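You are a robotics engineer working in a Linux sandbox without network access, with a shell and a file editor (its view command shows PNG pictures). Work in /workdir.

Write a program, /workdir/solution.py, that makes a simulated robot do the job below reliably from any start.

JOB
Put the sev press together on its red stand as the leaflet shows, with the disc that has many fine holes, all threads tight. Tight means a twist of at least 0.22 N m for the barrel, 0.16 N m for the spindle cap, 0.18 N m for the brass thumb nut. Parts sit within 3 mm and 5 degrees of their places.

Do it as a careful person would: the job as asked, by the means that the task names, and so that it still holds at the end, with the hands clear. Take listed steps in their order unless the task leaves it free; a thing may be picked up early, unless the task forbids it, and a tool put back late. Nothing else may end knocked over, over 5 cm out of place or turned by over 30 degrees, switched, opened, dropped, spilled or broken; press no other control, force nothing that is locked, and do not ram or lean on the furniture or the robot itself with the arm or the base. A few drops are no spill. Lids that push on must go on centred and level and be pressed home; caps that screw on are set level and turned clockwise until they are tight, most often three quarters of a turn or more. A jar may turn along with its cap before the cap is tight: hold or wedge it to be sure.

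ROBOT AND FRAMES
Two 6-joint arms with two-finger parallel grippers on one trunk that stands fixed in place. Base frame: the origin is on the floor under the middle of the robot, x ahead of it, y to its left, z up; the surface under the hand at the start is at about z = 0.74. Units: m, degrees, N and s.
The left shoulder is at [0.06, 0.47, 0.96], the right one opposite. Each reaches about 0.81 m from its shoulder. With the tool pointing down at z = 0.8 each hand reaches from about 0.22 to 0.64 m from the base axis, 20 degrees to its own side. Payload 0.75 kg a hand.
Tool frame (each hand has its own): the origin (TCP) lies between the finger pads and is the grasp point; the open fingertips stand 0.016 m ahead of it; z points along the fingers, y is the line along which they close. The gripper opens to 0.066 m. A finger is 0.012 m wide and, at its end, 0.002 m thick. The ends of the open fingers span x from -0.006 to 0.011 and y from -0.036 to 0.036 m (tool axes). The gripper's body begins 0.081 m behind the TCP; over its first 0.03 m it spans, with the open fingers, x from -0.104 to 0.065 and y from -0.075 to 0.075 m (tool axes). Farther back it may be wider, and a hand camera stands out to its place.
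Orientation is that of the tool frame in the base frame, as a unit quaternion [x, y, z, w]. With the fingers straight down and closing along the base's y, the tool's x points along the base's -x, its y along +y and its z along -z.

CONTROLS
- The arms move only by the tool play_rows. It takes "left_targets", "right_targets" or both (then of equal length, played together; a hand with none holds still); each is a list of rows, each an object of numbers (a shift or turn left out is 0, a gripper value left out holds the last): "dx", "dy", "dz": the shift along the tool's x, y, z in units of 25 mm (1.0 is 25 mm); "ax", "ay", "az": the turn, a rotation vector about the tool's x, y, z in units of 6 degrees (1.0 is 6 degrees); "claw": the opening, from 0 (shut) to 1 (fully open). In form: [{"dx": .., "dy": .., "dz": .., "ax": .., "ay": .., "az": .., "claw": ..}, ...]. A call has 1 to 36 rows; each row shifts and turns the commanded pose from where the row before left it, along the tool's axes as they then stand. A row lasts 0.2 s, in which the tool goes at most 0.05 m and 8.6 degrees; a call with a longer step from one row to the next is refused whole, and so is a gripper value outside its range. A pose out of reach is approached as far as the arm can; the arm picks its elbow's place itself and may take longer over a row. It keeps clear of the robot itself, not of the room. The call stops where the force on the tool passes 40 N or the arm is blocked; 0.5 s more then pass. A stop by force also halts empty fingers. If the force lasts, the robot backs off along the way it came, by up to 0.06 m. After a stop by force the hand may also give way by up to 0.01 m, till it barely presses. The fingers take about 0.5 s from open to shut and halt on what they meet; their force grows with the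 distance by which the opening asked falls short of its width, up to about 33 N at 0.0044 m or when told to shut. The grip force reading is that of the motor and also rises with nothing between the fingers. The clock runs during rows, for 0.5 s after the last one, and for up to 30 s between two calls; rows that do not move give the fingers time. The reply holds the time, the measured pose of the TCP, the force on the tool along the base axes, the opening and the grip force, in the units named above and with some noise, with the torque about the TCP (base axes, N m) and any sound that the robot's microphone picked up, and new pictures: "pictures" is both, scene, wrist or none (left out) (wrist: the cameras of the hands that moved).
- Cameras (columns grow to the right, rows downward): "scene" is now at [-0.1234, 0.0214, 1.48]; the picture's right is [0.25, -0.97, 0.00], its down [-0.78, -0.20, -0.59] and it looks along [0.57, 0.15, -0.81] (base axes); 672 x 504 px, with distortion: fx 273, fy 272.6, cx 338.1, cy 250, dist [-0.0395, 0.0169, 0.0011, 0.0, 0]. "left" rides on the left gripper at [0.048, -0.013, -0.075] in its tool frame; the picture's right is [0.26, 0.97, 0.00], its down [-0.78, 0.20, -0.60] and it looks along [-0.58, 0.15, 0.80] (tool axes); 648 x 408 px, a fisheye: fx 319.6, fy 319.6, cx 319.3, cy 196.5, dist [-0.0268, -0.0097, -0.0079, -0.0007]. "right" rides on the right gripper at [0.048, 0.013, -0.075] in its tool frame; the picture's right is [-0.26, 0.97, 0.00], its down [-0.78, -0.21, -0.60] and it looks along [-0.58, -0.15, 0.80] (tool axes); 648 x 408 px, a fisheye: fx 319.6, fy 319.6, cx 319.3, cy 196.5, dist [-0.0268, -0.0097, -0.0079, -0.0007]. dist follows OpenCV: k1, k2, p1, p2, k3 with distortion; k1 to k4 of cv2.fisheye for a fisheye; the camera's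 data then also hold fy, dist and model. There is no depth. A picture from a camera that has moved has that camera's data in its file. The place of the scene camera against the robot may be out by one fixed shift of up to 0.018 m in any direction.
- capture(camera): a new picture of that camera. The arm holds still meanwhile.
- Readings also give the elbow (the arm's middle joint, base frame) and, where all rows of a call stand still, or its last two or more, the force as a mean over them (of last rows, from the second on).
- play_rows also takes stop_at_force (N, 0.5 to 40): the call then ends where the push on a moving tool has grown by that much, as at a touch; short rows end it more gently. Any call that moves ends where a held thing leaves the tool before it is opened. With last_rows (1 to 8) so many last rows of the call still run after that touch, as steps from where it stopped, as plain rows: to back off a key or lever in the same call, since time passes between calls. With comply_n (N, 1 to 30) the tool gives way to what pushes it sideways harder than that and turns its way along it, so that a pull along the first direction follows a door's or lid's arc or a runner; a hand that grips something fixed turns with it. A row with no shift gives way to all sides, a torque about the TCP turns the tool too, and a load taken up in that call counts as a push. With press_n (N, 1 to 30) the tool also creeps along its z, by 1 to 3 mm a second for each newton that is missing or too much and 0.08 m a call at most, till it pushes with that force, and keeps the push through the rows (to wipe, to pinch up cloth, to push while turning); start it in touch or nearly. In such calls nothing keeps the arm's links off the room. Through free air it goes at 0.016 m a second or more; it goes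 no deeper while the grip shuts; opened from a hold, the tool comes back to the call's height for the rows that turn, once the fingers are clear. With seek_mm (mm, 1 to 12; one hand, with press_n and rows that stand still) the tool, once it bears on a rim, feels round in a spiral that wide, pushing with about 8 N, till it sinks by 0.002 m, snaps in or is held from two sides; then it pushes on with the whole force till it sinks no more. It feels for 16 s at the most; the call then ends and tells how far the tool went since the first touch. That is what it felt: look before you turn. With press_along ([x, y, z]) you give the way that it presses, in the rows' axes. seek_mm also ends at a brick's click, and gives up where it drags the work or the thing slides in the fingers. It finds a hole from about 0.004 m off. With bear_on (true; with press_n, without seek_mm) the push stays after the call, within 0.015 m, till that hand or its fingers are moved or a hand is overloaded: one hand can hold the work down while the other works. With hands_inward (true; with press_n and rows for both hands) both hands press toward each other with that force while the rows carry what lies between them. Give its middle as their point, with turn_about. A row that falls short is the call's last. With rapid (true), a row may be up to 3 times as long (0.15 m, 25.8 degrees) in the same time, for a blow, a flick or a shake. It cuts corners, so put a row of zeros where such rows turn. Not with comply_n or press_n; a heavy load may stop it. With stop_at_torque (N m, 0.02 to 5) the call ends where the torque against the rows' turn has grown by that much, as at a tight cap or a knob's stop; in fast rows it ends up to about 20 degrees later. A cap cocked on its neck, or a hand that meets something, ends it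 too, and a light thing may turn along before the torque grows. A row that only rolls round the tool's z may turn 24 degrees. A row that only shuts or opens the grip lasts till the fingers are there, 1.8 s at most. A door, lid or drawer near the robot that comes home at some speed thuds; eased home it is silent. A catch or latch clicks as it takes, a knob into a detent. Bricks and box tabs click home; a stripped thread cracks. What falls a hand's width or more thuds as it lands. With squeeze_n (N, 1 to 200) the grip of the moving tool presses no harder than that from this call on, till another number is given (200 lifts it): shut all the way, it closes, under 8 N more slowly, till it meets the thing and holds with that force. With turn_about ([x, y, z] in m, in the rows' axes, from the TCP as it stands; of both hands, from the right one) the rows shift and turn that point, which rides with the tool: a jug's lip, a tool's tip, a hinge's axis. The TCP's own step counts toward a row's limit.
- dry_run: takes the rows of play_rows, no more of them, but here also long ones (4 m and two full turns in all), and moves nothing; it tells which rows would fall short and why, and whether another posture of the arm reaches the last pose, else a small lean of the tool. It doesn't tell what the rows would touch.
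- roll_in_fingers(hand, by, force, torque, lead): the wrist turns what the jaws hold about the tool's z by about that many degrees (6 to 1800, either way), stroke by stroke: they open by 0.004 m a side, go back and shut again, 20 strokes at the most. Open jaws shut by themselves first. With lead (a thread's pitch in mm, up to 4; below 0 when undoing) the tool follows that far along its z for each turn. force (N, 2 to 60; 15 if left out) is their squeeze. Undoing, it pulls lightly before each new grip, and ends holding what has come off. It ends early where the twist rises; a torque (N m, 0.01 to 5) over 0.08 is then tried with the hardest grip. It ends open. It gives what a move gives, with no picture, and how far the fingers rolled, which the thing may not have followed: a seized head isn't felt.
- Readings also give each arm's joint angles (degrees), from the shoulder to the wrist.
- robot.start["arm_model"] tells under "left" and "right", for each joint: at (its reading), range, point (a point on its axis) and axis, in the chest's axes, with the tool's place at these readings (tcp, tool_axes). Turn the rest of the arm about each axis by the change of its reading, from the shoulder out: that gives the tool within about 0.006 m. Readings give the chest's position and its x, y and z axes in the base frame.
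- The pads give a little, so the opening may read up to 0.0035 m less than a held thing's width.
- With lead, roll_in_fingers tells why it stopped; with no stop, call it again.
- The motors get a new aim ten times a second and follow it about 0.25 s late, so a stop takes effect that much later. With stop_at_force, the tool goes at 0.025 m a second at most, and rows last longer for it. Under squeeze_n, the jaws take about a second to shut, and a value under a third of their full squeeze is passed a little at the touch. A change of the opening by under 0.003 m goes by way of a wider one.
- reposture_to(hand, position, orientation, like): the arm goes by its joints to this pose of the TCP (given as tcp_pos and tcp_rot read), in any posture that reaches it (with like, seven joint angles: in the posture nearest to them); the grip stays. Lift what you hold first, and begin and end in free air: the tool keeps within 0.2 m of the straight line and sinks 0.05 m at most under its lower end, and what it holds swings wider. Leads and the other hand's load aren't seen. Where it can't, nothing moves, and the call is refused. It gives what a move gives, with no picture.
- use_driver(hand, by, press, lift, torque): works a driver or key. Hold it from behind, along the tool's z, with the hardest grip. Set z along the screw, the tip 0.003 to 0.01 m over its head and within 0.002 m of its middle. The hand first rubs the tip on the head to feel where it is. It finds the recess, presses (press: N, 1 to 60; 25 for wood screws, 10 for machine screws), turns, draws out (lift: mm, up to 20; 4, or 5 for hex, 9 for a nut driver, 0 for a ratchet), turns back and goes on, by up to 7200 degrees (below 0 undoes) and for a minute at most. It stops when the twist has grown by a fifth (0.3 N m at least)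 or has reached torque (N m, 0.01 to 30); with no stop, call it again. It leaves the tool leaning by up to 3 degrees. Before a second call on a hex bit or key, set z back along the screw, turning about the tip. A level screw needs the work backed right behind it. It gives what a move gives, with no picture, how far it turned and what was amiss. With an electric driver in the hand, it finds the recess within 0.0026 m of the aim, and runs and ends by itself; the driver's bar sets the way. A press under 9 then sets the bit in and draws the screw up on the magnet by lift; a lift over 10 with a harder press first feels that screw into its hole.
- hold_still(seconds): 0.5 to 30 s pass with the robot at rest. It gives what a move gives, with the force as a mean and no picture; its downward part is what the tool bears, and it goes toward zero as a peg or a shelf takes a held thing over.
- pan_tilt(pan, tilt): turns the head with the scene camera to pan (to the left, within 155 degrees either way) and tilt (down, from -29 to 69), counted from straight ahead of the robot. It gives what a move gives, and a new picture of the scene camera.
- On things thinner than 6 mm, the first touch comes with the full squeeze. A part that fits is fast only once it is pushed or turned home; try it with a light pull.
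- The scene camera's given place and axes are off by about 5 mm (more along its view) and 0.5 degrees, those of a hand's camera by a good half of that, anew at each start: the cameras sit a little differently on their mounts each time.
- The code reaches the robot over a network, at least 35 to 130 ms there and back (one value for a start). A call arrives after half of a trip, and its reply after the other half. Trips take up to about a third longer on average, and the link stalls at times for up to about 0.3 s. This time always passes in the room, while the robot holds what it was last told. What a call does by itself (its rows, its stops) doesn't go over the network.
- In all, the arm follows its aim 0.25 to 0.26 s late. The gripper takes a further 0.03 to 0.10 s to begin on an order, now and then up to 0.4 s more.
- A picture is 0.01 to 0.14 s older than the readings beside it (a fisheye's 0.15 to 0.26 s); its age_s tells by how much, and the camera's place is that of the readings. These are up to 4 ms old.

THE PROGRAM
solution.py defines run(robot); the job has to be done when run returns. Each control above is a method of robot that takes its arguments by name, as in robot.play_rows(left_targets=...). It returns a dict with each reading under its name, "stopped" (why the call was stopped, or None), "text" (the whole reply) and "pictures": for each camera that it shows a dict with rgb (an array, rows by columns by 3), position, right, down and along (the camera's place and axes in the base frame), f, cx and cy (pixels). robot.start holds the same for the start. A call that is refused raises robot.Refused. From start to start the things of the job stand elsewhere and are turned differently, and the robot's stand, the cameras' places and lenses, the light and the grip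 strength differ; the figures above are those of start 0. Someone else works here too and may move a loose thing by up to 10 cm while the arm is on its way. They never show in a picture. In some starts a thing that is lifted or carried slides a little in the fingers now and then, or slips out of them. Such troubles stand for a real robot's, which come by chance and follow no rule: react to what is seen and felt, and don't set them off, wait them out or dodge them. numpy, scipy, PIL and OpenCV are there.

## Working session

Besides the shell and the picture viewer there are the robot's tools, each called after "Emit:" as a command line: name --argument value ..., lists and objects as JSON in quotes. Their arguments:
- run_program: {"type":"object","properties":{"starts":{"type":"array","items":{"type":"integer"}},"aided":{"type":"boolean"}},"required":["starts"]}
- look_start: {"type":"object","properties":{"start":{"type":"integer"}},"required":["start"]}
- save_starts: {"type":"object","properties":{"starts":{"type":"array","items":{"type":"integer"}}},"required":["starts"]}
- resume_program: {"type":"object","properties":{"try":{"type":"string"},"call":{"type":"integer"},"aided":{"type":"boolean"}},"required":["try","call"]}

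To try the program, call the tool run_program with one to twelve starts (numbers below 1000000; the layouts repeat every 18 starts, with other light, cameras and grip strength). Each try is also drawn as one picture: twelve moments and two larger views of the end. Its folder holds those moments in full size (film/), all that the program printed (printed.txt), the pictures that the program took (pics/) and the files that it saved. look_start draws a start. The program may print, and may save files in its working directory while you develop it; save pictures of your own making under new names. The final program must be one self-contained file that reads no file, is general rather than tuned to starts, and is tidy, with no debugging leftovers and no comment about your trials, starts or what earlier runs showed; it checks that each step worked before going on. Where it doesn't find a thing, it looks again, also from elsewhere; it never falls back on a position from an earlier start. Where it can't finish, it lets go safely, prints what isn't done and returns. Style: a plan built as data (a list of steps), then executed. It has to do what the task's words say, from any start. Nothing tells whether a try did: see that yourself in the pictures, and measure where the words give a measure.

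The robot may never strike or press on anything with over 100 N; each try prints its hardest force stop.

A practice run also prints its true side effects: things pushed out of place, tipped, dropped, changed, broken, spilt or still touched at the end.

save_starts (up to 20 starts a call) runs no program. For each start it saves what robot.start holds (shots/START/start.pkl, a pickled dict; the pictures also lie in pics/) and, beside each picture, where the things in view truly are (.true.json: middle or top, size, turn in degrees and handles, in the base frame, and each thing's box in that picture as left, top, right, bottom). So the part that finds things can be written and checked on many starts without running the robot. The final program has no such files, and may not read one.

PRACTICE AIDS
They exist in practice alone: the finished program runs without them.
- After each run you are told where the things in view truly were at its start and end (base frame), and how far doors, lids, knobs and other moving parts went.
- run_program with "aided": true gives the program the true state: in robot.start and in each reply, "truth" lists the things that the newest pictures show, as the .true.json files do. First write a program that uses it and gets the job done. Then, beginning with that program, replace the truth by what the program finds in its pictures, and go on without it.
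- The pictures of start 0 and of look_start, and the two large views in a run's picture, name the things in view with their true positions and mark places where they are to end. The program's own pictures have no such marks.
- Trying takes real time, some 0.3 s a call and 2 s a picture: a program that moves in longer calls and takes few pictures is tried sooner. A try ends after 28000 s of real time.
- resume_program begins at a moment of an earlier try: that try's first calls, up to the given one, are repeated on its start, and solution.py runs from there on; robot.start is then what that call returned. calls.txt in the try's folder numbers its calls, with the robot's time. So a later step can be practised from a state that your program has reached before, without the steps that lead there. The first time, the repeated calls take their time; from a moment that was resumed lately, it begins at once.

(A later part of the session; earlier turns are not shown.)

View /workdir/runs/032_start151/film.png

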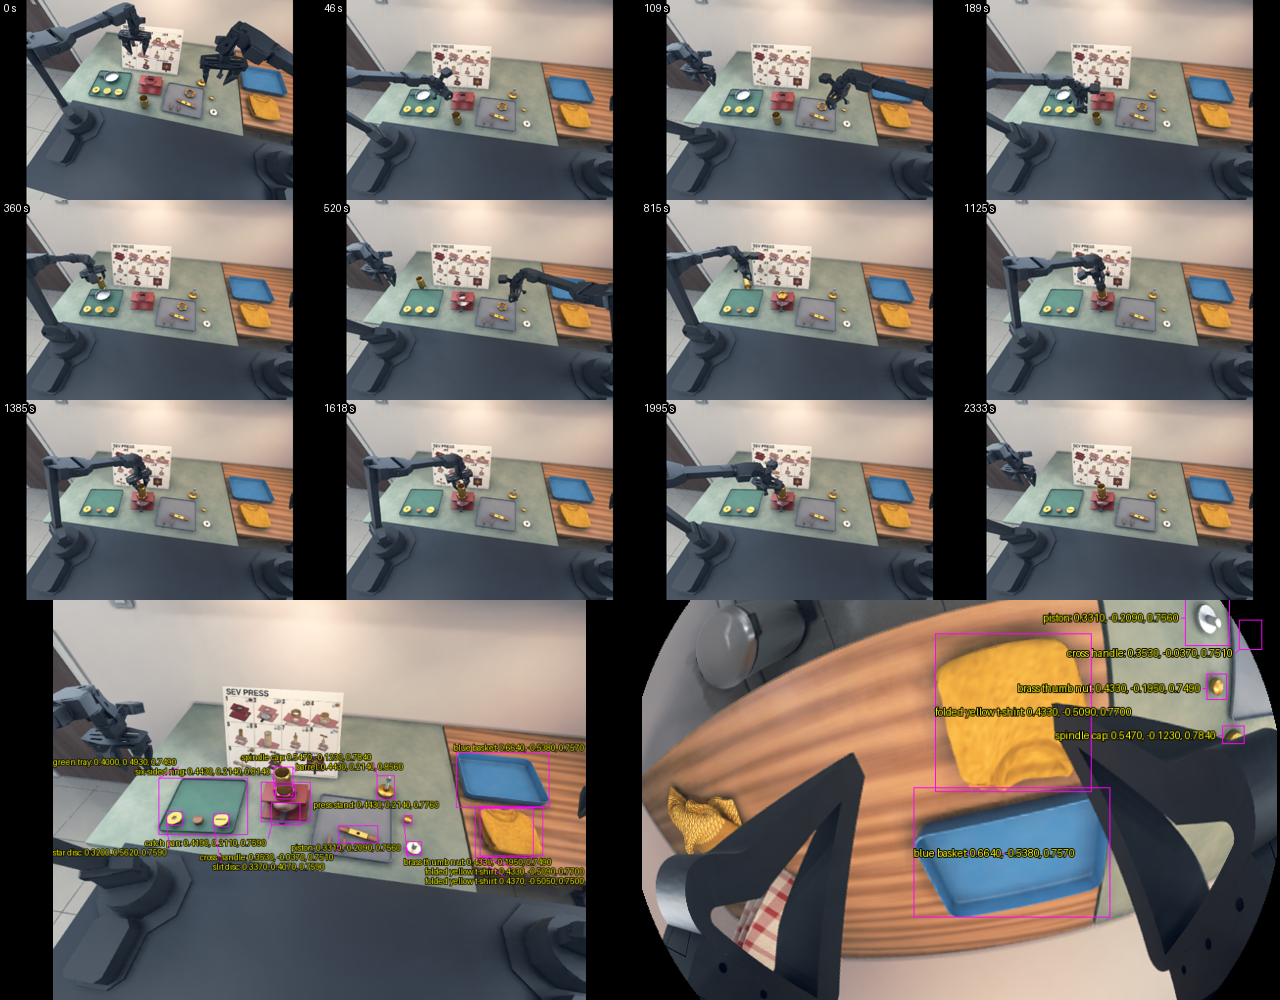

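```bash
cd /workdir && cat build.py; ls dev; ls src; for f in dev/hook*; do echo == $f; cat $f; done | head -220
```

```text
"""build.py [hook files...]  -> solution.py ; without hooks it is the final program"""
import glob,sys
t=''.join(open(f).read() for f in sorted(glob.glob('src/[0-9]_*.py')))
if sys.argv[1:]:
    for f in ['common','hook']+[a for a in sys.argv[1:] if a!='hook']: t+='\n'+open(f'dev/{f}.py').read()
open('solution.py','w').write(t.rstrip()+'\n'); compile(t,'s','exec')
L.py
a1.py
a2.py
a3.py
a4.py
a5.py
a6.py
a7.py
a8.py
a9.py
b1.py
b2.py
ba.pkl
ba.py
base0.py
common.py
dims.py
dims2.py
dims3.py
drops.py
e1.py
e2.py
e3.py
e4.py
e5.py
ed.py
f1.py
f2.py
fake.py
from.py
full.py
g1.py
h1.py
hook.py
hreg.py
inhand.py
kin.py
leaf.py
lg.sh
lib0.py
m2.py
m3.py
mkfrom.sh
mock.py
mont.py
moves.py
pics.py
reg.py
regsum.py
show.py
standT.pkl
standT2.pkl
tw.py
un.py
v0.py
wedge.py
whole.py
wound.py
x.py
1_shapes.py
2_vision.py
3_arm.py
4_cell.py
5_finding.py
6_handling.py
7_mounting.py
8_plan.py
== dev/hook.py
import builtins,pickle,time,traceback,os
np.set_printoptions(precision=4, suppress=True, linewidth=200)
cv2.setNumThreads(1)
import ctypes
    for _n in ('openblas_set_num_threads','scipy_openblas_set_num_threads64_','scipy_openblas_set_num_threads','openblas_set_num_threads64_'):
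        try: getattr(ctypes.CDLL(_l),_n)(1)
        except Exception: pass
class Spy:
    def __init__(s,r):
        s._r=r; s.start=r.start; s.Refused=r.Refused; s.n=0; s.truth={t['name']:t for t in r.start.get('truth',[])}; s.calls=[]; s.t=0
    def __getattr__(s,k):
        f=getattr(s._r,k)
        def g(**a):
            s.n+=1; t0=time.time(); o=f(**a); REAL[k]=REAL.get(k,0)+np.array([1,time.time()-t0])
            for t in o.get('truth') or []: s.truth[t['name']]=t
            s.t=o.get('time_s',s.t)
            s.calls.append((s.n,k,a,{k:v for k,v in o.items() if k not in('pictures',)}))
            if o.get('stopped'): log('  stopped:',o['stopped'])
            for key in o:
                if key not in s.start and key not in('taken','stopped','text','truth') and 'mean force' not in key and 'allow' not in key and 'stop' not in key: log('  +',key,o[key])
            return o
        return g
SPY=None; REAL={}; VIEWS=[]; T0=time.time()
def log(*a):
    with open('log.txt','a') as f: builtins.print('%d %.0fs'%(SPY.n,SPY.t),*a,file=f)
def tp(k): return tpose(list(SPY.truth.values()),k)
_vi=View.__init__
def _init(s,shot):
    _vi(s,shot); s.rec=dict(shot=dict(shot,rgb=cv2.imencode('.png',shot['rgb'])[1]),n=SPY.n if SPY else 0,truth=list(SPY.truth.values()) if SPY else None); VIEWS.append(s.rec)
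View.__init__=_init
_pl=Arm.placed
def _placed(s,v):
    _pl(s,v); v.rec.update(place=v.place,side=s.side,mount=s.mount)
    if 'width' not in v.rec: v.rec.update(width=s.reading('width'),load=s.load,hold=s.hold)
    return v
Arm.placed=_placed
_ov=Cell.overview
def _overview(s,*a,**k):
    v=_ov(s,*a,**k); v.rec.update(place=v.place,side='scene'); return v
Cell.overview=_overview
def state(c): return dict(arms=[{k:v for k,v in a.__dict__.items() if k not in('robot','readings','chain')} for a in c.arms],model=c.readings['arm_model'],cell={k:v for k,v in c.__dict__.items() if k not in('robot','readings','arms','left','right','worker','swerves')})
STATES={}
def mark(c,tag):
    STATES[tag]=STATES[SPY.n]=pickle.loads(pickle.dumps(state(c))); log('MARK',tag)
def restore(robot,path,tag,cls):
    st=pickle.load(open(f'/workdir/runs/{path}/states.pkl','rb'))[tag]
    robot.start=dict(robot.start); robot.start.update(robot.hold_still(seconds=0.5)); robot.start['arm_model']=st['model']
    robot.start['pictures']=pickle.load(open('/workdir/shots/0/start.pkl','rb'))['pictures']
    c=cls(robot); c.__dict__.update(st['cell'])
    for a,d in zip(c.arms,st['arms']): a.__dict__.update(d)
    return c
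def devrun(body):
    def run(robot):
        global SPY
        SPY=Spy(robot)
        try: body(SPY)
        except Exception: log(traceback.format_exc()); builtins.print(traceback.format_exc()[-300:])
        log('END cpu %.0f real %.0f'%(time.process_time(),time.time()-T0),{k:v.round().tolist() for k,v in REAL.items()})
        pickle.dump(VIEWS,open('views.pkl','wb')); pickle.dump(STATES,open('states.pkl','wb')); pickle.dump(SPY.calls,open('calls.pkl','wb'))
    return run
```

```bash
cd /workdir && cat src/3_arm.py
```

```text
# ---------------------------------------------------------------- arms

class Trouble(Exception):
    """A step did not work out."""


JOINTS = [0, 1, 3, 4, 5, 6]
OPEN = 0.066
WRIST_FRICTION = 0.05  # N m
TOUCH = 12.0           # N from which a push on the hand is more than the joints' friction


class Chain:
    """Kinematics of one arm."""

    def __init__(self, model, chest):
        self.home = np.radians(model["at"])[JOINTS]
        self.low, self.high = (np.radians(model["range"])[JOINTS] + (5 * DEG, -5 * DEG)).T
        self.low[2], self.low[4] = 24 * DEG, 24 * DEG  # keeps off the stretched elbow and the straight wrist
        self.points = moved(chest, np.array(model["point"])[JOINTS])
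        axes = np.array(model["axis"])[JOINTS] @ chest[:3, :3].T
        self.axes = axes / norm(axes, axis=1)[:, None]
        self.tool = chest @ frame(Rotation.from_matrix(np.transpose(model["tool_axes"])).as_matrix(), model["tcp"])
        self.shoulder = self.points[1]
        self.length = norm(self.points[2] - self.points[1]) + norm(self.points[4] - self.points[2])
        self.reach = self.length * np.cos(self.low[2] / 2)
        self.wrist = moved(inv(self.tool), self.points[4])

    def links(self, joints):
        """The tool's pose, and the axis of each joint with a point on it."""
        pose, axes, points = np.eye(4), [], []
        for axis, point, change in zip(self.axes, self.points, joints - self.home):
            axes.append(pose[:3, :3] @ axis)
            points.append(moved(pose, point))
            rotation = cv2.Rodrigues(axis * change)[0]
            pose = pose @ frame(rotation, point - rotation @ point)
        return pose @ self.tool, np.array(axes), np.array(points)

    def pose(self, joints):
        return self.links(joints)[0]

    def joints(self, goal, joints):
        """The joint angles near the given ones that bring the tool to the goal, or closest to it."""
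        for _ in range(25):
            pose, axes, points = self.links(joints)
            error = between(pose, goal)
            if np.abs(error).max() < 1e-6:
                break
            slopes = np.c_[np.cross(axes, pose[:3, 3] - points), axes]
            step = np.linalg.solve(slopes @ slopes.T + 1e-6 * np.eye(6), slopes @ error)
            joints = joints + step * min(1, 0.5 / np.abs(step).max())
            joints[2] = max(joints[2], 14 * DEG)
        return joints

    def within_reach(self, goal):
        """The goal, leant about the fingertips toward the shoulder if the arm is too short for it."""
        for _ in range(120):
            if norm(moved(goal, self.wrist) - self.shoulder) > self.reach - MM:
                axis = np.cross(goal[:3, 2], goal[:3, 3] - self.shoulder)
                goal = nudged(goal, np.r_[0, 0, 0, axis / norm(axis) * DEG / 2])
        return goal

    def posture(self, goal):
        """The elbow-up joint angles for the goal; None if it is out of reach."""
        way = moved(goal, self.wrist) - self.shoulder
        if norm(way) > self.reach:
            return None
        roll = wrapped(heading(goal[:3, 1]) - 90 - heading(way))
        joints = self.joints(goal, np.radians([-heading(way), 20, 80, 0, 80, roll]))
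        joints[5] = wrapped(joints[5], 2 * np.pi)
        inside = np.all((self.low < joints) & (joints < self.high))
        return joints if inside and norm(between(self.pose(joints), goal)) < 1e-4 else None


class Arm:
    """One arm with its gripper and camera. Its poses are true ones, not those that the motors read."""

    def __init__(self, robot, readings, side):
        self.robot, self.readings, self.side = robot, readings, side
        self.sign = 1 if side == "left" else -1
        chest = frame(np.transpose(readings["chest axes"]), readings["chest position"])
        self.chain = Chain(readings["arm_model"][side], chest)
        self.mount = self.read_mount = inv(self.read_pose()) @ View(readings["pictures"][side]).place
        self.pictures = 1
        self.offsets = np.zeros(6)
        self.lead = np.zeros(6)
        self.load, self.hold, self.width = None, None, 0

    def reading(self, name):
        return self.readings[f"{self.side}_{name}"]

    def read_pose(self):
        return frame(Rotation.from_quat(self.reading("tcp_rot")).as_matrix(), self.reading("tcp_pos"))

    def joints(self):
        return self.chain.joints(self.read_pose(), np.radians(self.reading("joint angles"))[JOINTS]) + self.offsets

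    def pose(self):
        return self.chain.pose(self.joints())

    def fingers(self):
        return fingers(round(self.reading("width") / MM, 1))

    def look(self):
        view = View(self.robot.capture(camera=self.side)["pictures"][self.side])
        self.pictures += 1
        change = between(self.read_mount, inv(self.read_pose()) @ view.read_place)
        self.read_mount = nudged(self.read_mount, change / self.pictures)
        view.arm, view.joints = self, self.joints()
        view.riders = [(self.fingers(), inv(self.mount))]
        if self.load:
            view.riders.append((SHAPES[self.load], inv(self.mount) @ self.hold))
        return self.placed(view)

    def placed(self, view):
        """Gives the view its true place, as far as the arm is calibrated."""
        view.joints = self.chain.joints(view.read_place @ inv(self.read_mount), view.joints)
        view.place = self.chain.pose(view.joints + self.offsets) @ self.mount
        return view

    def find_mount(self):
        """Tells from the outline of the fingers how the camera sits on the hand."""
        view = self.look()
        view.place, view.riders = np.eye(4), []
        leeway = np.r_[[3 * MM] * 3, [0.15 * DEG] * 3]
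        self.mount = inv(fit([view], self.fingers(), inv(self.mount), leeway, (30, 20, 10, 6, 3, 2)))

    def play(self, rows, **options):
        """Plays the rows; tells why they were stopped, if they were."""
        for first in range(0, len(rows), 36):
            self.readings.update(self.robot.play_rows(**{f"{self.side}_targets": rows[first:first + 36]}, **options))
            if self.readings["stopped"]:
                break
        return self.readings["stopped"]

    def friction(self, joints):
        """By how much each motor's aim must lead its joint to move it backward and forward."""
        stretch = norm((self.chain.links(joints)[2][4] - self.chain.shoulder)[:2])
        back = np.array([0.15, np.interp(stretch, (0.25, 0.58), (0.7, 2.2)), 0.45, 0.2, 0.25, 0.2])
        return -back * DEG, np.array([0.15, 0.5, 0.45, 0.2, 0.25, 0.2]) * DEG

    def follow(self, path, rest=0, **options):
        """Goes through a list of joint angles, with the aim leading by the friction of each joint."""
        start = last = self.joints()
        aims, way = [start + self.lead], np.zeros(6)
        for joints in path:
            back, forward = self.friction(joints)
            way = np.where(np.abs(joints - last) > 0.02 * DEG, np.sign(joints - last), way)
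            wanted = np.where(way > 0, forward, np.where(way < 0, back, np.clip(self.lead, back / 3, forward / 3)))
            aims.append(joints + wanted)
            last = joints
        poses = [self.chain.pose(aim - self.offsets) for aim in aims]
        rows = [row for a, b in zip(poses, poses[1:]) for row in rows_between(a, b)]
        stopped = self.play(rows + [{"dx": 0.0}] * rest, **options)
        short = last - self.joints()
        # Half of a small shortfall is put down to friction, so that the next aim makes up for it.
        self.lead = np.zeros(6) if stopped else wanted + np.clip(short / 2, -0.3 * DEG, 0.3 * DEG)
        return stopped

    def creep(self, goal, **options):
        """One small move, made with no more joints than it needs: each that moves adds its scatter."""
        joints = self.joints()
        pose, axes, points = self.chain.links(joints)
        scale = slack(0.3, 0.8, 0.4, 0.4)
        slopes, error = (np.c_[np.cross(axes, pose[:3, 3] - points), axes] / scale).T, between(pose, goal) / scale
        options_by_cost = []
        for used in product((0, 1), repeat=6):
            step = np.linalg.lstsq(slopes * used, error, rcond=1e-9)[0] * used
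            scatter = np.where(step * self.lead > 0, 0.05, 0.1) * DEG * used
            options_by_cost.append((norm(slopes @ step - error) ** 2 + norm(slopes * scatter) ** 2, step))
        return self.follow([joints + min(options_by_cost, key=lambda pair: pair[0])[1]], **options)

    def trace(self, poses, **options):
        path = [self.joints()]
        for pose in poses:
            path.append(self.chain.joints(self.chain.within_reach(pose), path[-1]))
        if np.abs(np.diff(path, axis=0)).max() > 30 * DEG:
            raise Trouble(f"the {self.side} arm can't follow the way")
        return self.follow(path[1:], **options)

    def slide(self, goal, pace=0.015, **options):
        """Goes straight to the goal, by the pace in each row."""
        start = self.pose()
        step = between(start, goal)
        count = int(max(norm(step[:3]) / pace, norm(step[3:]) / (6 * DEG))) + 1
        return self.trace([nudged(start, step * (k + 1) / count) for k in range(count)], **options)

    def swing(self, start, goal):
        """Joint angles on the way from one posture to another, eased at both ends."""
        count = int(np.max(np.abs(goal - start) / np.radians([3, 3, 4, 5, 5, 6]))) + 2
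        return [start + (goal - start) * (1 - np.cos(np.pi * k / count)) / 2 for k in range(1, count + 1)]

    def settle(self, goal, tolerance, tries=10):
        """Corrects till the fingertips bear on something or are within the tolerance, which grows from try to try."""
        for leniency in 1 + np.arange(tries) / 10:
            error = between(self.pose(), goal) / leniency
            if norm(error[:3] * (1, 1, 0.5)) < tolerance and norm(error[3:]) < DEG:
                return
            if self.creep(goal) or (self.push() > 1.5 * TOUCH and error[2] < 0):
                return

    def push(self):
        """The upward force on the hand, reckoned about the shoulder to leave out the elbow's friction."""
        _, axes, points = self.chain.links(self.joints())
        lever = np.cross(axes[1], points[4] - points[1])
        return lever @ self.reading("contact_force") / lever[2]

    def torque(self):
        """The torque with which the hand turns its load clockwise about the plumb line."""
        along = self.read_pose()[:3, 2]
        return (along @ self.reading("torque") + WRIST_FRICTION) / along[2]

    def slipped(self):
        return self.load and self.reading("width") < self.width - 4 * MM

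    def can_lift(self, tool, mass):
        """Whether the shoulder is strong enough to raise the arm from this pose with this load."""
        wrist, tip = norm((moved(tool, np.array([self.chain.wrist, 0 * Z])) - self.chain.shoulder)[:, :2], axis=1)
        return 0.85 * wrist + (0.15 + 0.35 * mass) * tip < 0.635

    def grip(self, opening):
        self.play([{"claw": float(np.clip(opening / OPEN, 0, 1))}, {"dx": 0.0}])


def rows_between(a, b):
    """Rows for play_rows that take the aim from pose a to pose b."""
    step = between(np.eye(4), inv(a) @ b)
    if norm(step[:3]) > 0.048 or norm(step[3:]) > 8.4 * DEG:
        middle = nudged(a, between(a, b) / 2)
        return rows_between(a, middle) + rows_between(middle, b)
    values = np.r_[step[:3] / 0.025, step[3:] / (6 * DEG)]
    return [dict(zip(("dx", "dy", "dz", "ax", "ay", "az"), values.tolist()))]
```

```bash
cd /workdir && cat dev/full.py dev/from.py dev/mkfrom.sh dev/un.py dev/tw.py; cat dev/lg.sh
```

```text
import builtins
def TP(k):
    k={'spare disc':'slit','other spare disc':'star'}.get(k,k)
    return tp(k)
def trel(k):
    if tp('stand') is None or TP(k) is None: return '?'
    return ps(inv(tp('stand'))@TP(k))[:-6]+' t%s)'%SPY.truth[NAMES.get(k,'slit disc')].get('tilt')
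def mrel(c,P): return ps(inv(c.places['stand'])@P)
def wrap(cls,name,after=None,before=None):
    f=getattr(cls,name)
    def g(s,*a,**k):
        b=None
        try: b=before(s,*a,**k) if before else None
        except Exception as e: log('HOOKERR',name,repr(e))
        t=time.process_time()
        try: r=f(s,*a,**k)
        finally: CPU[name]=CPU.get(name,0)+time.process_time()-t
        try:
            if after: after(s,r,b,*a,**k)
        except Exception as e: log('HOOKERR',name,repr(e))
        return r
    setattr(cls,name,g)
CPU={}; LAST={}
_search=search
def search(*a,**k): LAST['f']=r=_search(*a,**k); return r
def note(views,name,pose):
    for v in views: v.rec.setdefault('items',[]).append((name,pose))
NP={}
def print(*a):
    log('PRINT',*a); builtins.print(SPY.n,*a); NP[a]=NP.get(a,0)+1
    if NP[a]>=5 or sum(NP.values())>11: raise KeyError('dev stop')
wrap(Cell,'calibrate',lambda c,r,b:(log('CAL',r,[(a.offsets/DEG).round(1) for a in c.arms],ds(tp('stand'),c.places['stand'])),mark(c,'cal0')))
wrap(Finder,'survey',lambda c,r,b:b and (log('SURVEY',[k for k in PARTS if k not in c.places],' '.join(k+ds(c.places['stand']@inv(tp('stand'))@TP(k),p)[:-1].split('|')[0] for k,p in c.places.items() if TP(k) is not None)),mark(c,'cal')),lambda c:not PARTS.keys()<=c.places.keys())
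wrap(Finder,'seek',lambda c,r,b,name,views,tiles,*a:(log('seek',name,len(views),len(tiles),'%.2f/%.0f'%(r.share,r.evidence),mrel(c,r.pose),'true',trel(name)),len(views)<4 and note(views,name,r.pose)))
wrap(Finder,'confirm',lambda c,r,b,name,v:(log('confirm',name,'%.2f'%LAST['f'].share,ds(b,c.places[name])),note([v],name,c.places[name])),lambda c,name,v:c.places[name])
wrap(Finder,'put_down',lambda c,r,b,name,p:norm(between(b,p)[:2])>.008 and log('MOVED',name,ds(b,p)),lambda c,name,p:c.places[name])
wrap(Finder,'find_press',lambda c,r,b,views,h,o=(),widely=0:(log('press',len(views),(lambda s:'%.2f/%.0f %s'%(s.share,s.due,ds(b,c.places['stand'])))(sighting(views,S:=c.press(c.places['stand']),P:=fit(views,S,c.places['stand'],FIRM,(3,2),o),o)),'true',ps(tp('stand'))),[note(views,k,P@inv(c.places['stand'])@c.places[k]) for k in ['stand',*c.mounted]]),lambda c,*a,**k:c.places['stand'])
wrap(Handler,'hover',None,lambda c,g,*a:log('PICK',g.arm.side,g.name,'tilt',g.kind,'eff %.2f'%g.effort,'open %.0f'%(g.opening*1e3),ps(c.places[g.name])))
def _cl(c,v,h,a):
    P=v.place@inv(a.mount)@a.hold; note([v],a.load,P)
    log('inhand',a.load,ds(h,a.hold),'%.2f'%support([v],SHAPES[a.load],P),mrel(c,P),'true',trel(a.load),'w',a.reading('width'))
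wrap(Handler,'check_load',_cl,lambda c,a:a.hold)
wrap(Handler,'advance',lambda c,r,b,a,tool,*x:log('advance left %.1f'%r,ds(tool,a.pose()),'P %.1f'%a.push(),trel(a.load) if a.load else ''))
wrap(Handler,'lay_down',None,lambda c,a,g:log('LAY',a.side,a.load,ps(g)))
wrap(Fitter,'twist',lambda c,r,b,step,by:log('twist %.0f'%c.turned[step.part],bool(r),mrel(c,c.worker.pose()@c.worker.hold),'P %.1f'%c.worker.push(),'T %.2f'%c.worker.torque(),'true',trel(step.part),ps(tp('stand'))))
wrap(Fitter,'measure',lambda c,r,b,step:(note(LAST['v'],step.part,r.pose),log('MEASURE',step.part,'%.2f/%.0f'%(r.share,r.due),mrel(c,r.pose),'true',trel(step.part))))
wrap(Fitter,'bring_over',None,lambda c,step,ch:step.part=='handle' and (log('SQUARE',mrel(c,c.places['cap']),trel('cap')),note(LAST['v'],'cap',c.places['cap'])))
def _y(k): return '%d'%SPY.truth[NAMES[k]]['yaw'] if NAMES[k] in SPY.truth else '?'
UNDER={'barrel':'ring','cap':'barrel','nut':'cap','handle':'cap'}
def _rel(k): return '%d'%wrapped(int(_y(k))-int(_y(UNDER[k])),90 if k=='handle' else 360) if '?' not in _y(k)+_y(UNDER[k]) else '?'
wrap(Fitter,'wind_up',lambda c,r,b,t:log('WOUND',c.worker.load,'%.0f'%c.turned[c.worker.load],'%.2f'%r,'l%.0f g%.0f dw%.1f'%(lean(c.worker.pose()@DOWN),c.worker.reading('grasp_force'),1e3*(c.worker.reading('width')-c.worker.width)),'s'+_y('stand'),*LAST.pop('w')),lambda c,t:LAST.update(w=[]))
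wrap(Fitter,'feel_square',lambda c,r,b:log('FEEL',*LAST.pop('w'),'cap',mrel(c,c.places['cap']),trel('cap')),lambda c:LAST.update(w=[]))
wrap(Fitter,'centre_on_square',lambda c,r,b:log('CENTRED',*LAST.pop('w'),'end',_rel('handle'),_rel('cap')),lambda c:LAST.update(w=[_rel('cap')]))
wrap(Fitter,'nudge_round',lambda c,r,b,d:LAST['w'].append('%.0f:%s'%(r*100,_rel(c.worker.load))))
wrap(Finder,'close_views',lambda c,r,*a,**k:LAST.update(v=r))
wrap(Fitter,'carry_out',lambda c,r,b,step:mark(c,step.part))
for _n in ('way_in','stroke','best_laying','grips','review','travel','from_above','make_room'): wrap(Fitter,_n)
_run=run
@devrun
def run(robot):
    try: _run(robot)
    finally:
def _run(robot):
    c=restore(robot,'021_start71','cap',Fitter)
    for step in PLAN[6:10]: c.carry_out(step)
#!/bin/bash
# mkfrom.sh RUN TAG first last : hook that restores the state and runs PLAN[first:last]
cat > /workdir/dev/from.py <<F
def _run(robot):
    c=restore(robot,'$1',$2,Fitter)
    for step in PLAN[$3:$4]: c.carry_out(step)
F
cd /workdir; python3 build.py full from
"""rebuild the calibration of an unaided run from its pictures: c,V=replay(run); V(n) -> view"""
exec(open('/workdir/dev/g1.py').read())
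import os
def replay(run,fresh=False):
    class R: start=pickle.load(open(f"/workdir/shots/{run.split('start')[1]}/start.pkl",'rb'))
    c=Fitter(R); F={int(f.split('/')[-1].split('_')[0]):f for f in glob.glob(f'/workdir/runs/{run}/pics/*.png') if '/000_' not in f}
    def V(n,width=.066):
        v=picview(F[n]); a=c.left if 'left' in F[n] else c.right
        T=v.read_place@inv(a.read_mount); j=a.chain.posture(T)
        if j is None:
            way=moved(T,a.chain.wrist)-a.chain.shoulder; j=np.radians([-heading(way),20,80,0,80,wrapped(heading(T[:3,1])-90-heading(way))])
        v.arm,v.joints,v.riders=a,j,[(fingers(round(width/MM,1)),inv(a.mount))]
        return a.placed(v)
    N=sorted(F); sc=iter([n for n in N if 'scene' in F[n]]); N=[n for n in N if 'scene' not in F[n]]
    L=list(takewhile(lambda n:'left' in F[n],N)); Rr=list(takewhile(lambda n:'right' in F[n],N[len(L):]))
    c.survey_pics=Rr[-6:]+N[len(L)+len(Rr):][:5]
    cache=f'/tmp/cal_{run}.pkl'
    if fresh or not os.path.exists(cache):
        c.park=lambda a:0; c.overview=lambda pan:picview(F[next(sc)]); c.find_furnishings()
        Q={'left':L,'right':Rr[:-6]}
        for a in c.arms: a.grip=lambda o:0; a.look=lambda a=a:V(Q[a.side].pop(0))
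        c.view_from=lambda a,*x:a.look() if Q[a.side] else None
        print('cal',c.calibrate())
        pickle.dump((c.places,[(a.mount,a.offsets) for a in c.arms]),open(cache,'wb'))
    c.places,A=pickle.load(open(cache,'rb'))
    for a,(m,o) in zip(c.arms,A): a.mount,a.offsets=m,o
    return c,V
def sheet(ims,cols=3):
    ims+=[ims[0]*0]*(-len(ims)%cols); cv2.imwrite('/tmp/s.png',np.vstack([np.hstack(ims[i:i+cols]) for i in range(0,len(ims),cols)]))
"""tw.py run lo hi : per call true yaws of the tower and wrist torque"""
exec(open('/workdir/dev/L.py').read())
run,lo,hi=sys.argv[1],int(sys.argv[2]),int(sys.argv[3])
T={}
for n,k,a,o in pickle.load(open(f'/workdir/runs/{run}/calls.pkl','rb')):
    for t in o.get('truth') or []: T[t['name']]=t
    if lo<=n<=hi and 'left_tcp_rot' in o:
        R=Rotation.from_quat(o['left_tcp_rot']).as_matrix()
        rows=a.get('left_targets',[])
        print(n,k[:4],len(rows),'c' if any('claw' in r for r in rows) else ' ','hand %.1f l%.0f z%.1f'%(heading(R[:,1]),180-angle(R[:,2],Z),o['left_tcp_pos'][2]*1e3),'T%.2f'%-(R[:,2]@o['left_torque']),'F',np.round(o['left_contact_force']).astype(int),'w%.1f g%.0f'%(o['left_width']*1e3,o['left_grasp_force']),' '.join('%s%d%s'%(q[0],T[NAMES[q]]['yaw'],'/%d'%T[NAMES[q]]['tilt'] if T[NAMES[q]].get('tilt') else '')+('@%d'%(T[NAMES[q]]['foot_top_z'][0]*1e3-740+.5) if q in sys.argv[4:] else '') for q in ('stand','ring','barrel','cap','handle','nut') if NAMES[q] in T and (norm(np.subtract(T[NAMES[q]]['centre'],T['press stand']['centre'])[:2])<.03 or q in sys.argv[4:])),'STOP' if o['stopped'] else '',o.get('sound') or '')
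#!/bin/bash
# lg.sh run lo hi [width]
awk -v a=$2 -v b=$3 '$1+0>=a && $1+0<=b' /workdir/runs/$1/log.txt | sed 's/ 740.0 / /; s/ l0.0)/)/g; s/\.0\([] ]\)/\1/g; s/False //; s/^\([0-9]*\) [0-9]*s /\1 /; s/-0 /0 /g; s/ 0\./ ./g; s/-0\./-./g; s/stopped in row//' | cut -c1-${4:-140}
```

```bash
cd /workdir && cat src/6_handling.py
```

```text
# ---------------------------------------------------------------- picking up and setting down

PINCH = shift(0.0028, 0, 0.0126)
TIP = shift(0.004, 0, 0.0156)
TILTS = range(-40, 41, 10)
ALL_TILTS = (-46, *TILTS, 46)


@dataclass
class Grip:
    """A way to take a part: its pose in the hand, the kind of that hold, and the openings."""
    arm: Arm
    name: str
    hold: np.ndarray
    kind: tuple
    width: float
    opening: float
    effort: float

    def tool(self, pose):
        return pose @ inv(self.hold)

    def way(self, pose):
        """Poses of the tool from its first look at the part to its last."""
        first = tallness(self.name)
        return [self.tool(pose) @ shift(z=-back) for back in np.linspace(first, min(0.035, first - 0.03), 4)]


def stretch(arm, tools):
    """For one pose of the tool or many: 0 while the arm is at ease, 1 at the end of its reach."""
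    share = norm((tools @ np.r_[arm.chain.wrist, 1])[..., :3] - arm.chain.shoulder, axis=-1) / arm.chain.length
    return np.maximum(0, (share - 0.86) / (0.978 - 0.86)) ** 2


def pinches(name, pose, end):
    """The point, the directions of shutting and the width for taking the part as it lies."""
    part, axis = PARTS[name], pose[:3, 2]
    pose = pose @ shift(*np.array(part.end) * end * MM)
    pinch, width = part.upturned if part.upturned and lean(pose) > 155 else (part.pinch, part.width)
    point = moved(pose, np.array(pinch) * MM)
    if lean(pose) > 25:
        point[2] = max(point[2], moved(pose, corners(name))[:, 2].min() + 9 * MM)
    if 25 < lean(pose) < 155 and part.thick:
        return middle(name, pose) + (width / 2 - 6) * MM * Z, [axis, -axis], part.thick[abs(end)] * MM
    if 25 < lean(pose) < 155:
        return point, [np.cross(axis, Z), np.cross(Z, axis)], width * MM
    return point, [(pose @ turn(Z, yaw))[:3, 1] for yaw in part.closings or range(0, 360, 15)], width * MM


def holds(name, pose, tilts=TILTS, cants=(0,), end=0):
    """The kind and the hold of each way to take the part as it lies.

    The hand tilts about the line of shutting and cants across it; it takes the part by an end if that is 1 or -1.
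    Holds of one kind serve alike at the press.
    """
    point, directions, width = pinches(name, pose, end)
    finger_points = hand_points(round(width / MM))[:-len(PALM_POINTS)]
    for (index, across), tilt, cant in product(enumerate(directions), tilts, cants):
        level = turn(Z, heading(across) - 90) @ turn(X, 90 - angle(across, Z) + cant)
        tool = shift(*point) @ level @ turn(Y, tilt) @ DOWN @ inv(PINCH)
        depth = moved(pose, corners(name))[:, 2].min() - moved(tool, finger_points)[:, 2].min()
        tool = shift(z=np.clip(depth + 0.4 * MM, 0, 4 * MM)) @ tool
        yield (tilt, index * (PARTS[name].alike == 360)), inv(tool) @ pose


def tallness(name):
    """How far the hand must draw back to be clear of the part."""
    return 0.045 + extent(name)[1][2] - PARTS[name].pinch[2] * MM


class Handler(Finder):
    """Picks parts up and sets them down."""

    def effort(self, arm, tool, opening, name):
        """How awkward it is to have the hand at this pose round the part, and to draw it back from there."""
        if stretch(arm, tool) > 1 or not arm.can_lift(tool, PARTS[name].mass):
            return np.inf
        postures = [arm.chain.posture(tool @ shift(z=-back)) for back in (0, 0.03)]
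        if any(joints is None or self.room(arm, joints, opening, [name]) < 0 for joints in postures):
            return np.inf
        beside_base = off_base(moved(tool, hand_points(round(opening / MM)))) - 8 * MM
        beside = self.distance(moved(tool, PALM_POINTS), self.mounted, min(beside_base, 0.03))
        if beside < 8 * MM:
            return np.inf
        cramped = max(0, 1 - self.room(arm, postures[0], opening + 6 * MM, [name]) / (3 * MM)) + 0.03 / beside - 1
        return stretch(arm, tool) + cramped + 0.4 * (postures[0][5] / np.pi) ** 2 + (lean(tool @ DOWN) / 45) ** 2

    def margin(self, tool, name, width):
        """By how many mm the fingers open wider than the part, to go down the middle of the gaps beside it."""
        def free(margin):
            return self.clearance(moved(tool, hand_points(round(width / MM) + margin)), [name]) > 0

        return max([10, *takewhile(free, range(8, 29, 4))]) / 2

    def staleness(self, tool):
        """How much this pose of the hand is like those from which it has missed the part."""
        steps = [between(tool @ PINCH, missed @ PINCH) for missed in self.stale]
        return sum(1 + 2 / (1 + (norm(step[3:]) / (25 * DEG)) ** 2) for step in steps if norm(step[:3]) < 15 * MM)

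    def grips(self, arm, name, pose, tilts=TILTS, cants=(0,), end=0):
        """The possible grips of the part at this pose, the easiest first."""
        width, found = pinches(name, pose, end)[2], []
        for kind, hold in holds(name, pose, tilts, cants, end):
            tool, palm = pose @ inv(hold), moved(inv(hold), PALM_POINTS)
            above = tool @ shift(z=-tallness(name))
            if (min(solid.distance(palm).min() for solid in SHAPES[name]) > 10 * MM
                    and self.clearance(moved(above, PALM_POINTS)) > 5 * MM
                    and stretch(arm, above) < 0.95 and arm.chain.posture(above) is not None):
                margin = self.margin(tool, name, width)
                opening = min(OPEN, width + margin * MM)
                effort = self.effort(arm, tool, opening, name) + (14 - margin) / 10 + self.staleness(tool) + abs(end)
                found += [Grip(arm, name, hold, kind, width, opening, effort)] if effort < np.inf else []
        return sorted(found, key=lambda grip: grip.effort)

    def pick(self, grip):
        arm, name = grip.arm, grip.name
        self.stale.append(grip.tool(self.places[name]))
        self.hover(grip)
        self.misses.append(self.places[name])
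        self.confirm(name, arm.look())
        arm.slide(grip.way(self.places[name])[-1], rest=2)
        self.confirm(name, arm.look())
        self.take(grip)
        self.misses, self.stale = [], []
        self.lift(arm)
        self.check_load(arm)

    def hover(self, grip):
        way = grip.way(self.places[grip.name])
        self.park(self.other(grip.arm))
        self.spread(grip.arm, way, grip.opening)
        self.travel(grip.arm, way[0])

    def lift(self, arm):
        """Raises the load, after a step aside if it or the hand is under something."""
        def rooms(step):
            way = [step * (part, part, 1) for part in (0.33, 0.67)] + [step + up * MM * Z for up in range(0, 31, 5)]
            return [self.clearance(points + at) for at in way]

        points = moved(arm.pose(), np.r_[hand_points(round(arm.width / MM)), moved(arm.hold, part_points(arm.load))])
        straight = rooms(4 * MM * Z)
        if min(straight) < min(straight[0], MM):
            steps = [moved(turn(Z, bearing), (reach * X + 4 * Z) * MM)
                     for reach, bearing in [(0, 0), *product((10, 22, 36), range(0, 360, 30))]]
            arm.slide(shift(*max(steps, key=lambda step: min(2 * MM, *rooms(step)) - norm(step) / 20)) @ arm.pose())
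        arm.slide(shift(z=0.03) @ arm.pose(), rest=2)

    def take(self, grip):
        """Lowers the fingers round the part, a little to one side if they land on something, and shuts them."""
        arm, name = grip.arm, grip.name
        aim = shift(z=-1.5 * MM * (name == "disc")) @ grip.tool(self.places[name])
        arm.grip(grip.opening)
        for aside in (0, 2, -2):
            tool = aim @ shift(y=aside * MM)
            arm.settle(tool @ shift(z=(inv(tool) @ arm.pose())[2, 3] - 2 * abs(aside) * MM), MM, 4)
            left = self.advance(arm, tool, -tool[:3, 2], (16, 11, 7, 4, 1))
            if left < (4 if arm.push() > TOUCH else 6):
                if arm.push() < TOUCH:
                    arm.settle(tool, 0.8 * MM, 3)
                self.shut_on(arm, name, grip.width, grip.hold)
                return
        raise Trouble(f"the fingers met something before they were round the {name}")

    def shut_on(self, arm, name, width, hold):
        """Shuts the fingers, which centre the part and square it up to the hold that was meant."""
        arm.grip(0)
        if abs(arm.reading("width") + MM - width) > 3.5 * MM:
            arm.grip(width + 12 * MM)
            raise Trouble(f"the fingers missed the {name}")
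        arm.load, arm.width = name, arm.reading("width")
        arm.hold = nudged(hold, between(hold, inv(arm.pose()) @ self.places.pop(name)) * (1, 0, 1, 0, 1, 0))

    def advance(self, arm, tool, back, distances):
        """Nears the pose from the side that back points to, by way of the distances (mm), till the hand touches.

        Returns the distance that is left.
        """
        def left():
            return between(tool, arm.pose())[:3] @ back / MM

        for distance in distances:
            if distance < left() + 1:
                move = arm.slide if left() - distance > 8 else arm.creep
                if move(shift(*(back * distance * MM)) @ tool) or arm.push() > TOUCH:
                    break
        return left()

    def withdraw(self, arm, distance):
        arm.slide(arm.pose() @ shift(z=-distance))
        self.spread(arm, [arm.pose()], arm.reading("width"))

    def feel_load(self, arm):
        """Tells by the opening whether the part has slipped: right out, or to where the fingers caught it again."""
        name = arm.load
        if arm.slipped():
            arm.load, arm.width, pose = None, arm.reading("width"), arm.pose() @ arm.hold
            if arm.width > 3 * MM:
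                sunk = [shift(z=-depth) @ pose for depth in np.arange(0, extent(name)[1][2], 3 * MM)]
                found = search([arm.look()], SHAPES[name], sunk, 6 * MM, 2 * MM, LOOSE)
                arm.load, arm.hold = name, inv(arm.pose()) @ found.pose
                raise Trouble(f"the {name} slid far in the fingers")
            spot = middle(name, pose)
            self.places[name] = shift(*spot[:2], self.floors(spot[None])[0])
            raise Trouble(f"the {name} slipped out of the fingers")

    def check_load(self, arm):
        """Sees whether the part is still in the fingers, and how it sits there."""
        self.feel_load(arm)
        view, shape = arm.look(), SHAPES[arm.load]
        place, view.place = view.place, arm.mount
        others = [(other, inv(arm.pose()) @ at) for other, at in self.around(arm.load, arm.pose() @ arm.hold)]

        def fitted(start, leeway, reaches):
            return sighting([view], shape, fit([view], shape, start, leeway, reaches, others), others)

        found = steady = fitted(arm.hold, np.r_[1.2 * MM, 0.6 * MM, 0.3 * MM, 0.1 * DEG, 0.1 * DEG, 2 * DEG], WIDE[2:])
        down, lopsided = -arm.pose()[2, :3], abs(arm.hold[0, 3]) > 0.03 and arm.load in ("pan", "handle")
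        leeway = np.r_[0.5 * MM, 0.3 * MM, 3 * MM, 0.1 * DEG, (8 if lopsided else 0.1) * DEG, 0.5 * DEG]
        for slide, droop in product((0, 3 * MM, 6 * MM), (0, 15, 30) if lopsided else (0,)):
            sag = PINCH @ turn(Y, -np.copysign(droop, arm.hold[0, 3])) @ inv(PINCH) @ shift(*slide * down)
            slid = fitted(sag @ arm.hold, leeway, WIDE)
            sunk = between(arm.hold, slid.pose)[:3] @ down
            if sunk > MM and slid.share > max(found.share, steady.share + 0.12) and slid.seen > steady.seen:
                found = slid
        if arm.load == "handle":  # it may have lain more aslant than it seemed
            askew = fitted(arm.hold, np.r_[5 * MM, 0.6 * MM, 4 * MM, 0.1 * DEG, 5 * DEG, 2 * DEG], (26, *WIDE))
            found = askew if askew.share > found.share + 0.15 else found
        arm.hold, view.place, view.riders[-1] = found.pose, place, (shape, inv(arm.mount) @ found.pose)
        if found.share < PARTS[arm.load].shows - 0.25:
            raise Trouble(f"the {arm.load} sits askew in the fingers")
        return view

    def release(self, arm, gap=14 * MM):
        self.places[arm.load], arm.load = arm.pose() @ arm.hold, None
        arm.grip(arm.reading("width") + gap)

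    def before_stand(self, points):
        """How far the points are from the place that the pan needs on its way in."""
        return norm((points - moved(self.places["stand"], -0.13 * Y))[..., :2], axis=-1)

    def free_spots(self, name):
        """Level places among the things on the table, each with a cost for being hemmed in."""
        feet = np.vstack([moved(pose, corners(other))[:, :2] for other, pose in self.places.items()])
        spots = np.array(list(product(np.arange(0.285, 0.56, 0.015), np.arange(-0.21, 0.6, 0.015), [1])))
        spots = spots[(spots @ ConvexHull(feet).equations.T).max(1) < -10 * MM]
        if "pan" not in (name, *self.mounted):
            spots = spots[self.before_stand(spots) > 0.12]
        spots[:, 2] = self.floors(spots)
        loose, press = PARTS.keys() & self.places.keys() - {name}, ["stand", *self.mounted]
        for spot in spots[spots[:, 2] < TABLE + 5 * MM]:
            column = spot + np.outer((0.02, 0.1, 0.2), Z)
            if self.clearance(spot[None] + 0.025 * Z, [name]) > 0.023:
                yield spot, 0.05 / self.distance(column, loose, 0.09) + 0.2 / self.distance(column, press, 0.15)

    def fits_at(self, name, goal):
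        outline = moved(goal, part_points(name))
        wider = np.vstack([outline + (x, y, 3 * MM) for x, y in product((-0.009, 0.009), repeat=2)])
        rims = [moved(pose, SHAPES[other][0].edges(Z, 4 * MM)[0])
                for other, pose in self.places.items() if "tray" in other]
        rims = [moved(inv(goal), rim[rim[:, 2] > TABLE + 5 * MM]) for rim in rims]
        return (self.clearance(wider, [name]) > 2 * MM
                and all(solid.distance(rim).min() > 8 * MM for rim in rims for solid in SHAPES[name]))

    def layings(self, grip, pose, spots):
        """Poses, with their costs, in which the gripped part could be laid down, as nearly upright as it gets."""
        name, tool = grip.name, grip.tool(pose)
        kinds, next_holds = zip(*holds(name, np.eye(4)))
        next_tools = inv(np.array(next_holds))
        drawbacks = [abs(kind[0]) / 12 + self.drawbacks[name, kind] / 3 for kind in kinds]
        axis = np.cross(pose[:3, 2], Z) + 1e-9 * X if lean(pose) < 155 else -np.copysign(1, grip.kind[0]) * tool[:3, 1]
        for rest in [0, *(rest for rest in (15, 30, 50, 70, 90) if rest < lean(pose) - 35), lean(pose)]:
            tipped = frame((turn(axis / norm(axis), lean(pose) - rest) @ pose)[:3, :3], 0)
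            tipped = shift(*-middle(name, tipped)[:2], -moved(tipped, corners(name))[:, 2].min()) @ tipped
            drop = max(0, MM - moved(grip.tool(tipped), hand_points(round(grip.opening / MM) + 4))[:, 2].min())
            if drop < 4 * MM:
                for (spot, hemmed), yaw in product(spots, range(0, 360, 30)):
                    goal = shift(*spot + drop * Z) @ turn(Z, yaw) @ tipped
                    tool = grip.tool(goal)
                    away = wrapped(heading(tool[:3, 1]) - 90 - heading(spot - grip.arm.chain.shoulder))
                    cost = np.min(stretch(self.worker, goal @ next_tools) + drawbacks) + stretch(grip.arm, tool)
                    yield cost + hemmed + grip.effort + rest / 8 + drop / (4 * MM) + 0.4 * (away / 180) ** 2, grip, goal
                return

    def can_lay(self, grip, goal):
        arm, above, hand = grip.arm, shift(z=0.04) @ grip.tool(goal), hand_points(round(grip.opening / MM))
        return (stretch(arm, above) < 0.9 and arm.chain.posture(above) is not None and self.fits_at(grip.name, goal)
                and all(self.clearance(moved(tool, hand), [grip.name]) > 3 * MM for tool in [above, *grip.way(goal)])
                and self.effort(arm, grip.tool(goal), grip.opening + 4 * MM, grip.name) < np.inf)

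    def best_laying(self, grips, pose):
        """The grip and the resting pose, if any, that leave the part upright and handiest for the working arm."""
        spots = list(self.free_spots(grips[0].name)) if grips else []
        offers = [offer for grip in grips for offer in self.layings(grip, pose, spots)]
        tried, alike = [], slack(40, 40, 40, 40)
        for cost, grip, goal in sorted(offers, key=lambda offer: offer[0]):
            if all(norm(between(goal, other) / alike) > 1 for *_, other in tried) and self.can_lay(grip, goal):
                next_grips = self.grips(self.worker, grip.name, goal, (-40, -20, -10, 0, 10, 20, 40))
                efforts = [one.effort for one in next_grips if self.drawbacks[one.name, one.kind] < 5]
                effort = min(efforts + [9 * (lean(goal) < 1)])
                tried.append((cost + 2 * effort, grip, goal))
                if effort < 0.8 or len(tried) == 8:
                    break
        return min(tried, key=lambda offer: offer[0], default=(np.inf, None, None))[1:]

    def lay_down(self, arm, goal):
        name = arm.load
        self.travel(arm, shift(z=0.03) @ goal @ inv(arm.hold))
        with suppress(Trouble):
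            self.check_load(arm)
        if arm.load:
            self.advance(arm, goal @ inv(arm.hold), Z, (12, 5, 2, 0, -1.5))
            self.release(arm)
            foot = shift(*middle(name, goal)[:2], moved(goal, corners(name))[:, 2].min())
            self.places[name] = foot @ turn(Z, heading(goal[:3, 0])) if 10 < lean(goal) < 80 else goal
        self.withdraw(arm, tallness(name))

    def move_nearer(self, name, then=None):
        """Stands the part up, if it has fallen, and lays it where the working hand can take it well: now, or then."""
        for cants in [(0,), (-15, 0, 15), (-28, 28), (-40, 40)][len(self.stale) > 1:]:
            easiest = {}
            for arm, end in product(self.arms, (-1, 0, 1) if name == "handle" and any(cants) else [0]):
                for grip in self.grips(arm, name, self.places[name], ALL_TILTS, cants, end):
                    easiest.setdefault((arm, end, grip.kind, round(grip.hold[0, 2]), round(grip.hold[1, 2])), grip)
            grip, goal = (then or self).best_laying(list(easiest.values()), self.places[name])
            if grip:
                self.pick(grip)
                self.lay_down(grip.arm, goal)
                return
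        raise Trouble(f"the {name} lies where no hand can move it from")

    def make_room(self):
        """Moves the parts that will be hard to get at once the press towers beside them."""
        for name in sorted(self.places.keys() & {"piston", "cap", "handle", "nut"}):
            then, pose = copy(self), self.places[name]
            then.places, then.mounted = {**self.places, "tower": self.places["stand"]}, [*self.mounted, "tower"]
            now, later = (min((grip.effort for arm in self.arms for grip in cell.grips(arm, name, pose)), default=9)
                          for cell in (self, then))
            if later > now + 2:
                self.locate(name)
                self.move_nearer(name, then)

    def fetch(self, name, effort_at_press):
        """Gets the part into a hand that reaches the press with it, in a grip that suits its place there."""
        kinds = dict(holds(name, np.eye(4)))
        for self.worker in self.arms:
            later = {kind: effort_at_press(hold) for kind, hold in kinds.items()}
            if min(later.values()) < np.inf:
                break
        else:
            raise Trouble(f"no hand gets the {name} to its place")
        self.drawbacks.update({(name, kind): min(later[kind] - min(later.values()), 20) for kind in kinds})
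        for bearable in (1.6, 3.5, 9, 9):
            self.locate(name)
            grips = self.grips(self.worker, name, self.places[name]) if lean(self.places[name]) < 20 else []
            grip = min(grips, key=lambda one: one.effort + later[one.kind], default=None)
            if grip and grip.effort + self.drawbacks[name, grip.kind] < bearable:
                self.pick(grip)
                return self.worker
            self.move_nearer(name)
        raise Trouble(f"the {name} can't be taken so that it goes into the press")

    def let_go(self, arm):
        """After a trouble: lays down what the hand holds, and clears the hand."""
        with suppress(Trouble):
            self.feel_load(arm)
        if arm.load and arm.load not in self.turned:
            grip = Grip(arm, arm.load, arm.hold, (0, 0), arm.width, min(OPEN, arm.width + 12 * MM), 0)
            grip, goal = self.best_laying([grip], arm.pose() @ arm.hold)
            with suppress(Trouble):
                if grip:
                    self.lay_down(arm, goal)
            self.feel_load(arm)
            self.advance(arm, arm.pose(), Z, range(-5, -300, -5) if arm.load else ())
        if arm.load:
            self.release(arm)
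            self.withdraw(arm, 0.1)
        elif self.room(arm, arm.joints()) < 0.03:
            self.withdraw(arm, 0.05)
        else:
            arm.grip(OPEN)
```

Emit:
save_starts --starts '[151,153,154]'

```text
shots/151: start.pkl, pics/000_scene.true.json, pics/000_right.true.json, pics/000_left.true.json
shots/153: start.pkl, pics/000_scene.true.json, pics/000_right.true.json, pics/000_left.true.json
shots/154: start.pkl, pics/000_scene.true.json, pics/000_right.true.json, pics/000_left.true.json
```

```bash
cd /workdir && ls runs/032_start151/pics | grep png | tr '\n' ' ' | cut -c1-3500; grep -c capture runs/032_start151/calls.txt; grep -n -E "capture|pan_tilt" runs/032_start151/calls.txt | awk '{print NR": "$1" "$2}' | sed -n 105,150p | tr '\n' ';'
```

```text
000_left.png 000_right.png 000_scene.png 004_scene.png 007_left.png 010_left.png 012_left.png 015_left.png 017_left.png 020_left.png 022_left.png 025_left.png 027_left.png 030_left.png 034_right.png 037_right.png 039_right.png 042_right.png 045_right.png 047_right.png 050_right.png 053_right.png 055_right.png 058_right.png 060_right.png 062_right.png 065_right.png 069_left.png 071_left.png 073_left.png 076_left.png 078_left.png 081_left.png 083_left.png 086_left.png 088_left.png 091_left.png 093_left.png 1006_left.png 1022_left.png 1039_left.png 105_left.png 1062_left.png 1080_left.png 1100_left.png 110_left.png 1117_left.png 1131_left.png 113_left.png 1145_left.png 115_left.png 117_left.png 1187_left.png 1191_left.png 1194_left.png 1197_left.png 1207_left.png 120_left.png 1210_left.png 1213_left.png 1216_left.png 1227_left.png 122_left.png 1231_left.png 1234_left.png 1237_left.png 1246_left.png 1249_left.png 1252_left.png 1255_left.png 125_left.png 1267_left.png 1270_left.png 1274_left.png 1277_left.png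 127_left.png 1287_left.png 1290_left.png 1293_left.png 1296_left.png 1305_left.png 1308_left.png 1311_left.png 1314_left.png 1326_left.png 1329_left.png 1332_left.png 1335_left.png 1345_left.png 1348_left.png 1351_left.png 1354_left.png 138_left.png 142_left.png 154_left.png 156_left.png 160_left.png 162_left.png 178_left.png 180_left.png 183_left.png 185_left.png 187_left.png 189_left.png 202_left.png 204_left.png 206_left.png 209_left.png 211_left.png 213_left.png 215_left.png 222_left.png 225_left.png 227_left.png 229_left.png 232_right.png 235_right.png 238_left.png 240_left.png 252_left.png 254_left.png 256_left.png 269_left.png 271_left.png 274_left.png 276_left.png 278_left.png 280_left.png 290_left.png 296_left.png 298_left.png 300_left.png 302_left.png 304_left.png 309_left.png 311_left.png 313_left.png 315_left.png 317_left.png 320_left.png 322_left.png 324_left.png 337_left.png 339_left.png 341_left.png 355_left.png 357_left.png 359_left.png 362_left.png 364_left.png 366_left.png 378_left.png 383_left.png 385_left.png 388_left.png 390_left.png 392_left.png 394_left.png 396_left.png 398_left.png 407_left.png 411_left.png 421_left.png 423_left.png 425_left.png 427_left.png 440_left.png 443_left.png 445_left.png 477_left.png 487_left.png 501_left.png 525_left.png 557_left.png 588_left.png 609_left.png 626_left.png 654_left.png 663_left.png 672_left.png 688_left.png 718_left.png 736_left.png 752_left.png 765_left.png 783_left.png 811_left.png 840_left.png 859_left.png 870_left.png 898_left.png 921_left.png 924_left.png 927_left.png 930_left.png 935_left.png 963_left.png 986_left.png 994_left.png 
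195
105: 343:343 789.3;106: 345:345 794.7;107: 347:347 814.8;108: 349:349 819.5;109: 351:351 827.5;110: 353:353 832.3;111: 355:355 844.2;112: 357:357 846.0;113: 366:366 854.3;114: 369:369 865.5;115: 379:379 879.8;116: 381:381 884.6;117: 383:383 890.3;118: 385:385 892.1;119: 398:398 903.9;120: 400:400 910.5;121: 402:402 914.4;122: 433:433 973.3;123: 443:443 1005.2;124: 456:456 1043.3;125: 479:479 1076.4;126: 511:511 1118.2;127: 541:541 1153.7;128: 562:562 1178.1;129: 578:578 1196.8;130: 606:606 1229.1;131: 615:615 1239.4;132: 623:623 1248.9;133: 639:639 1266.8;134: 669:669 1300.8;135: 686:686 1318.8;136: 702:702 1336.7;137: 715:715 1358.3;138: 733:733 1379.5;139: 760:760 1411.2;140: 789:789 1443.2;141: 807:807 1463.7;142: 818:818 1475.9;143: 846:846 1516.1;144: 868:868 1546.4;145: 871:871 1552.7;146: 874:874 1572.7;147: 877:877 1578.6;148: 882:882 1593.3;149: 909:909 1624.7;150: 932:932 1651.4;
```

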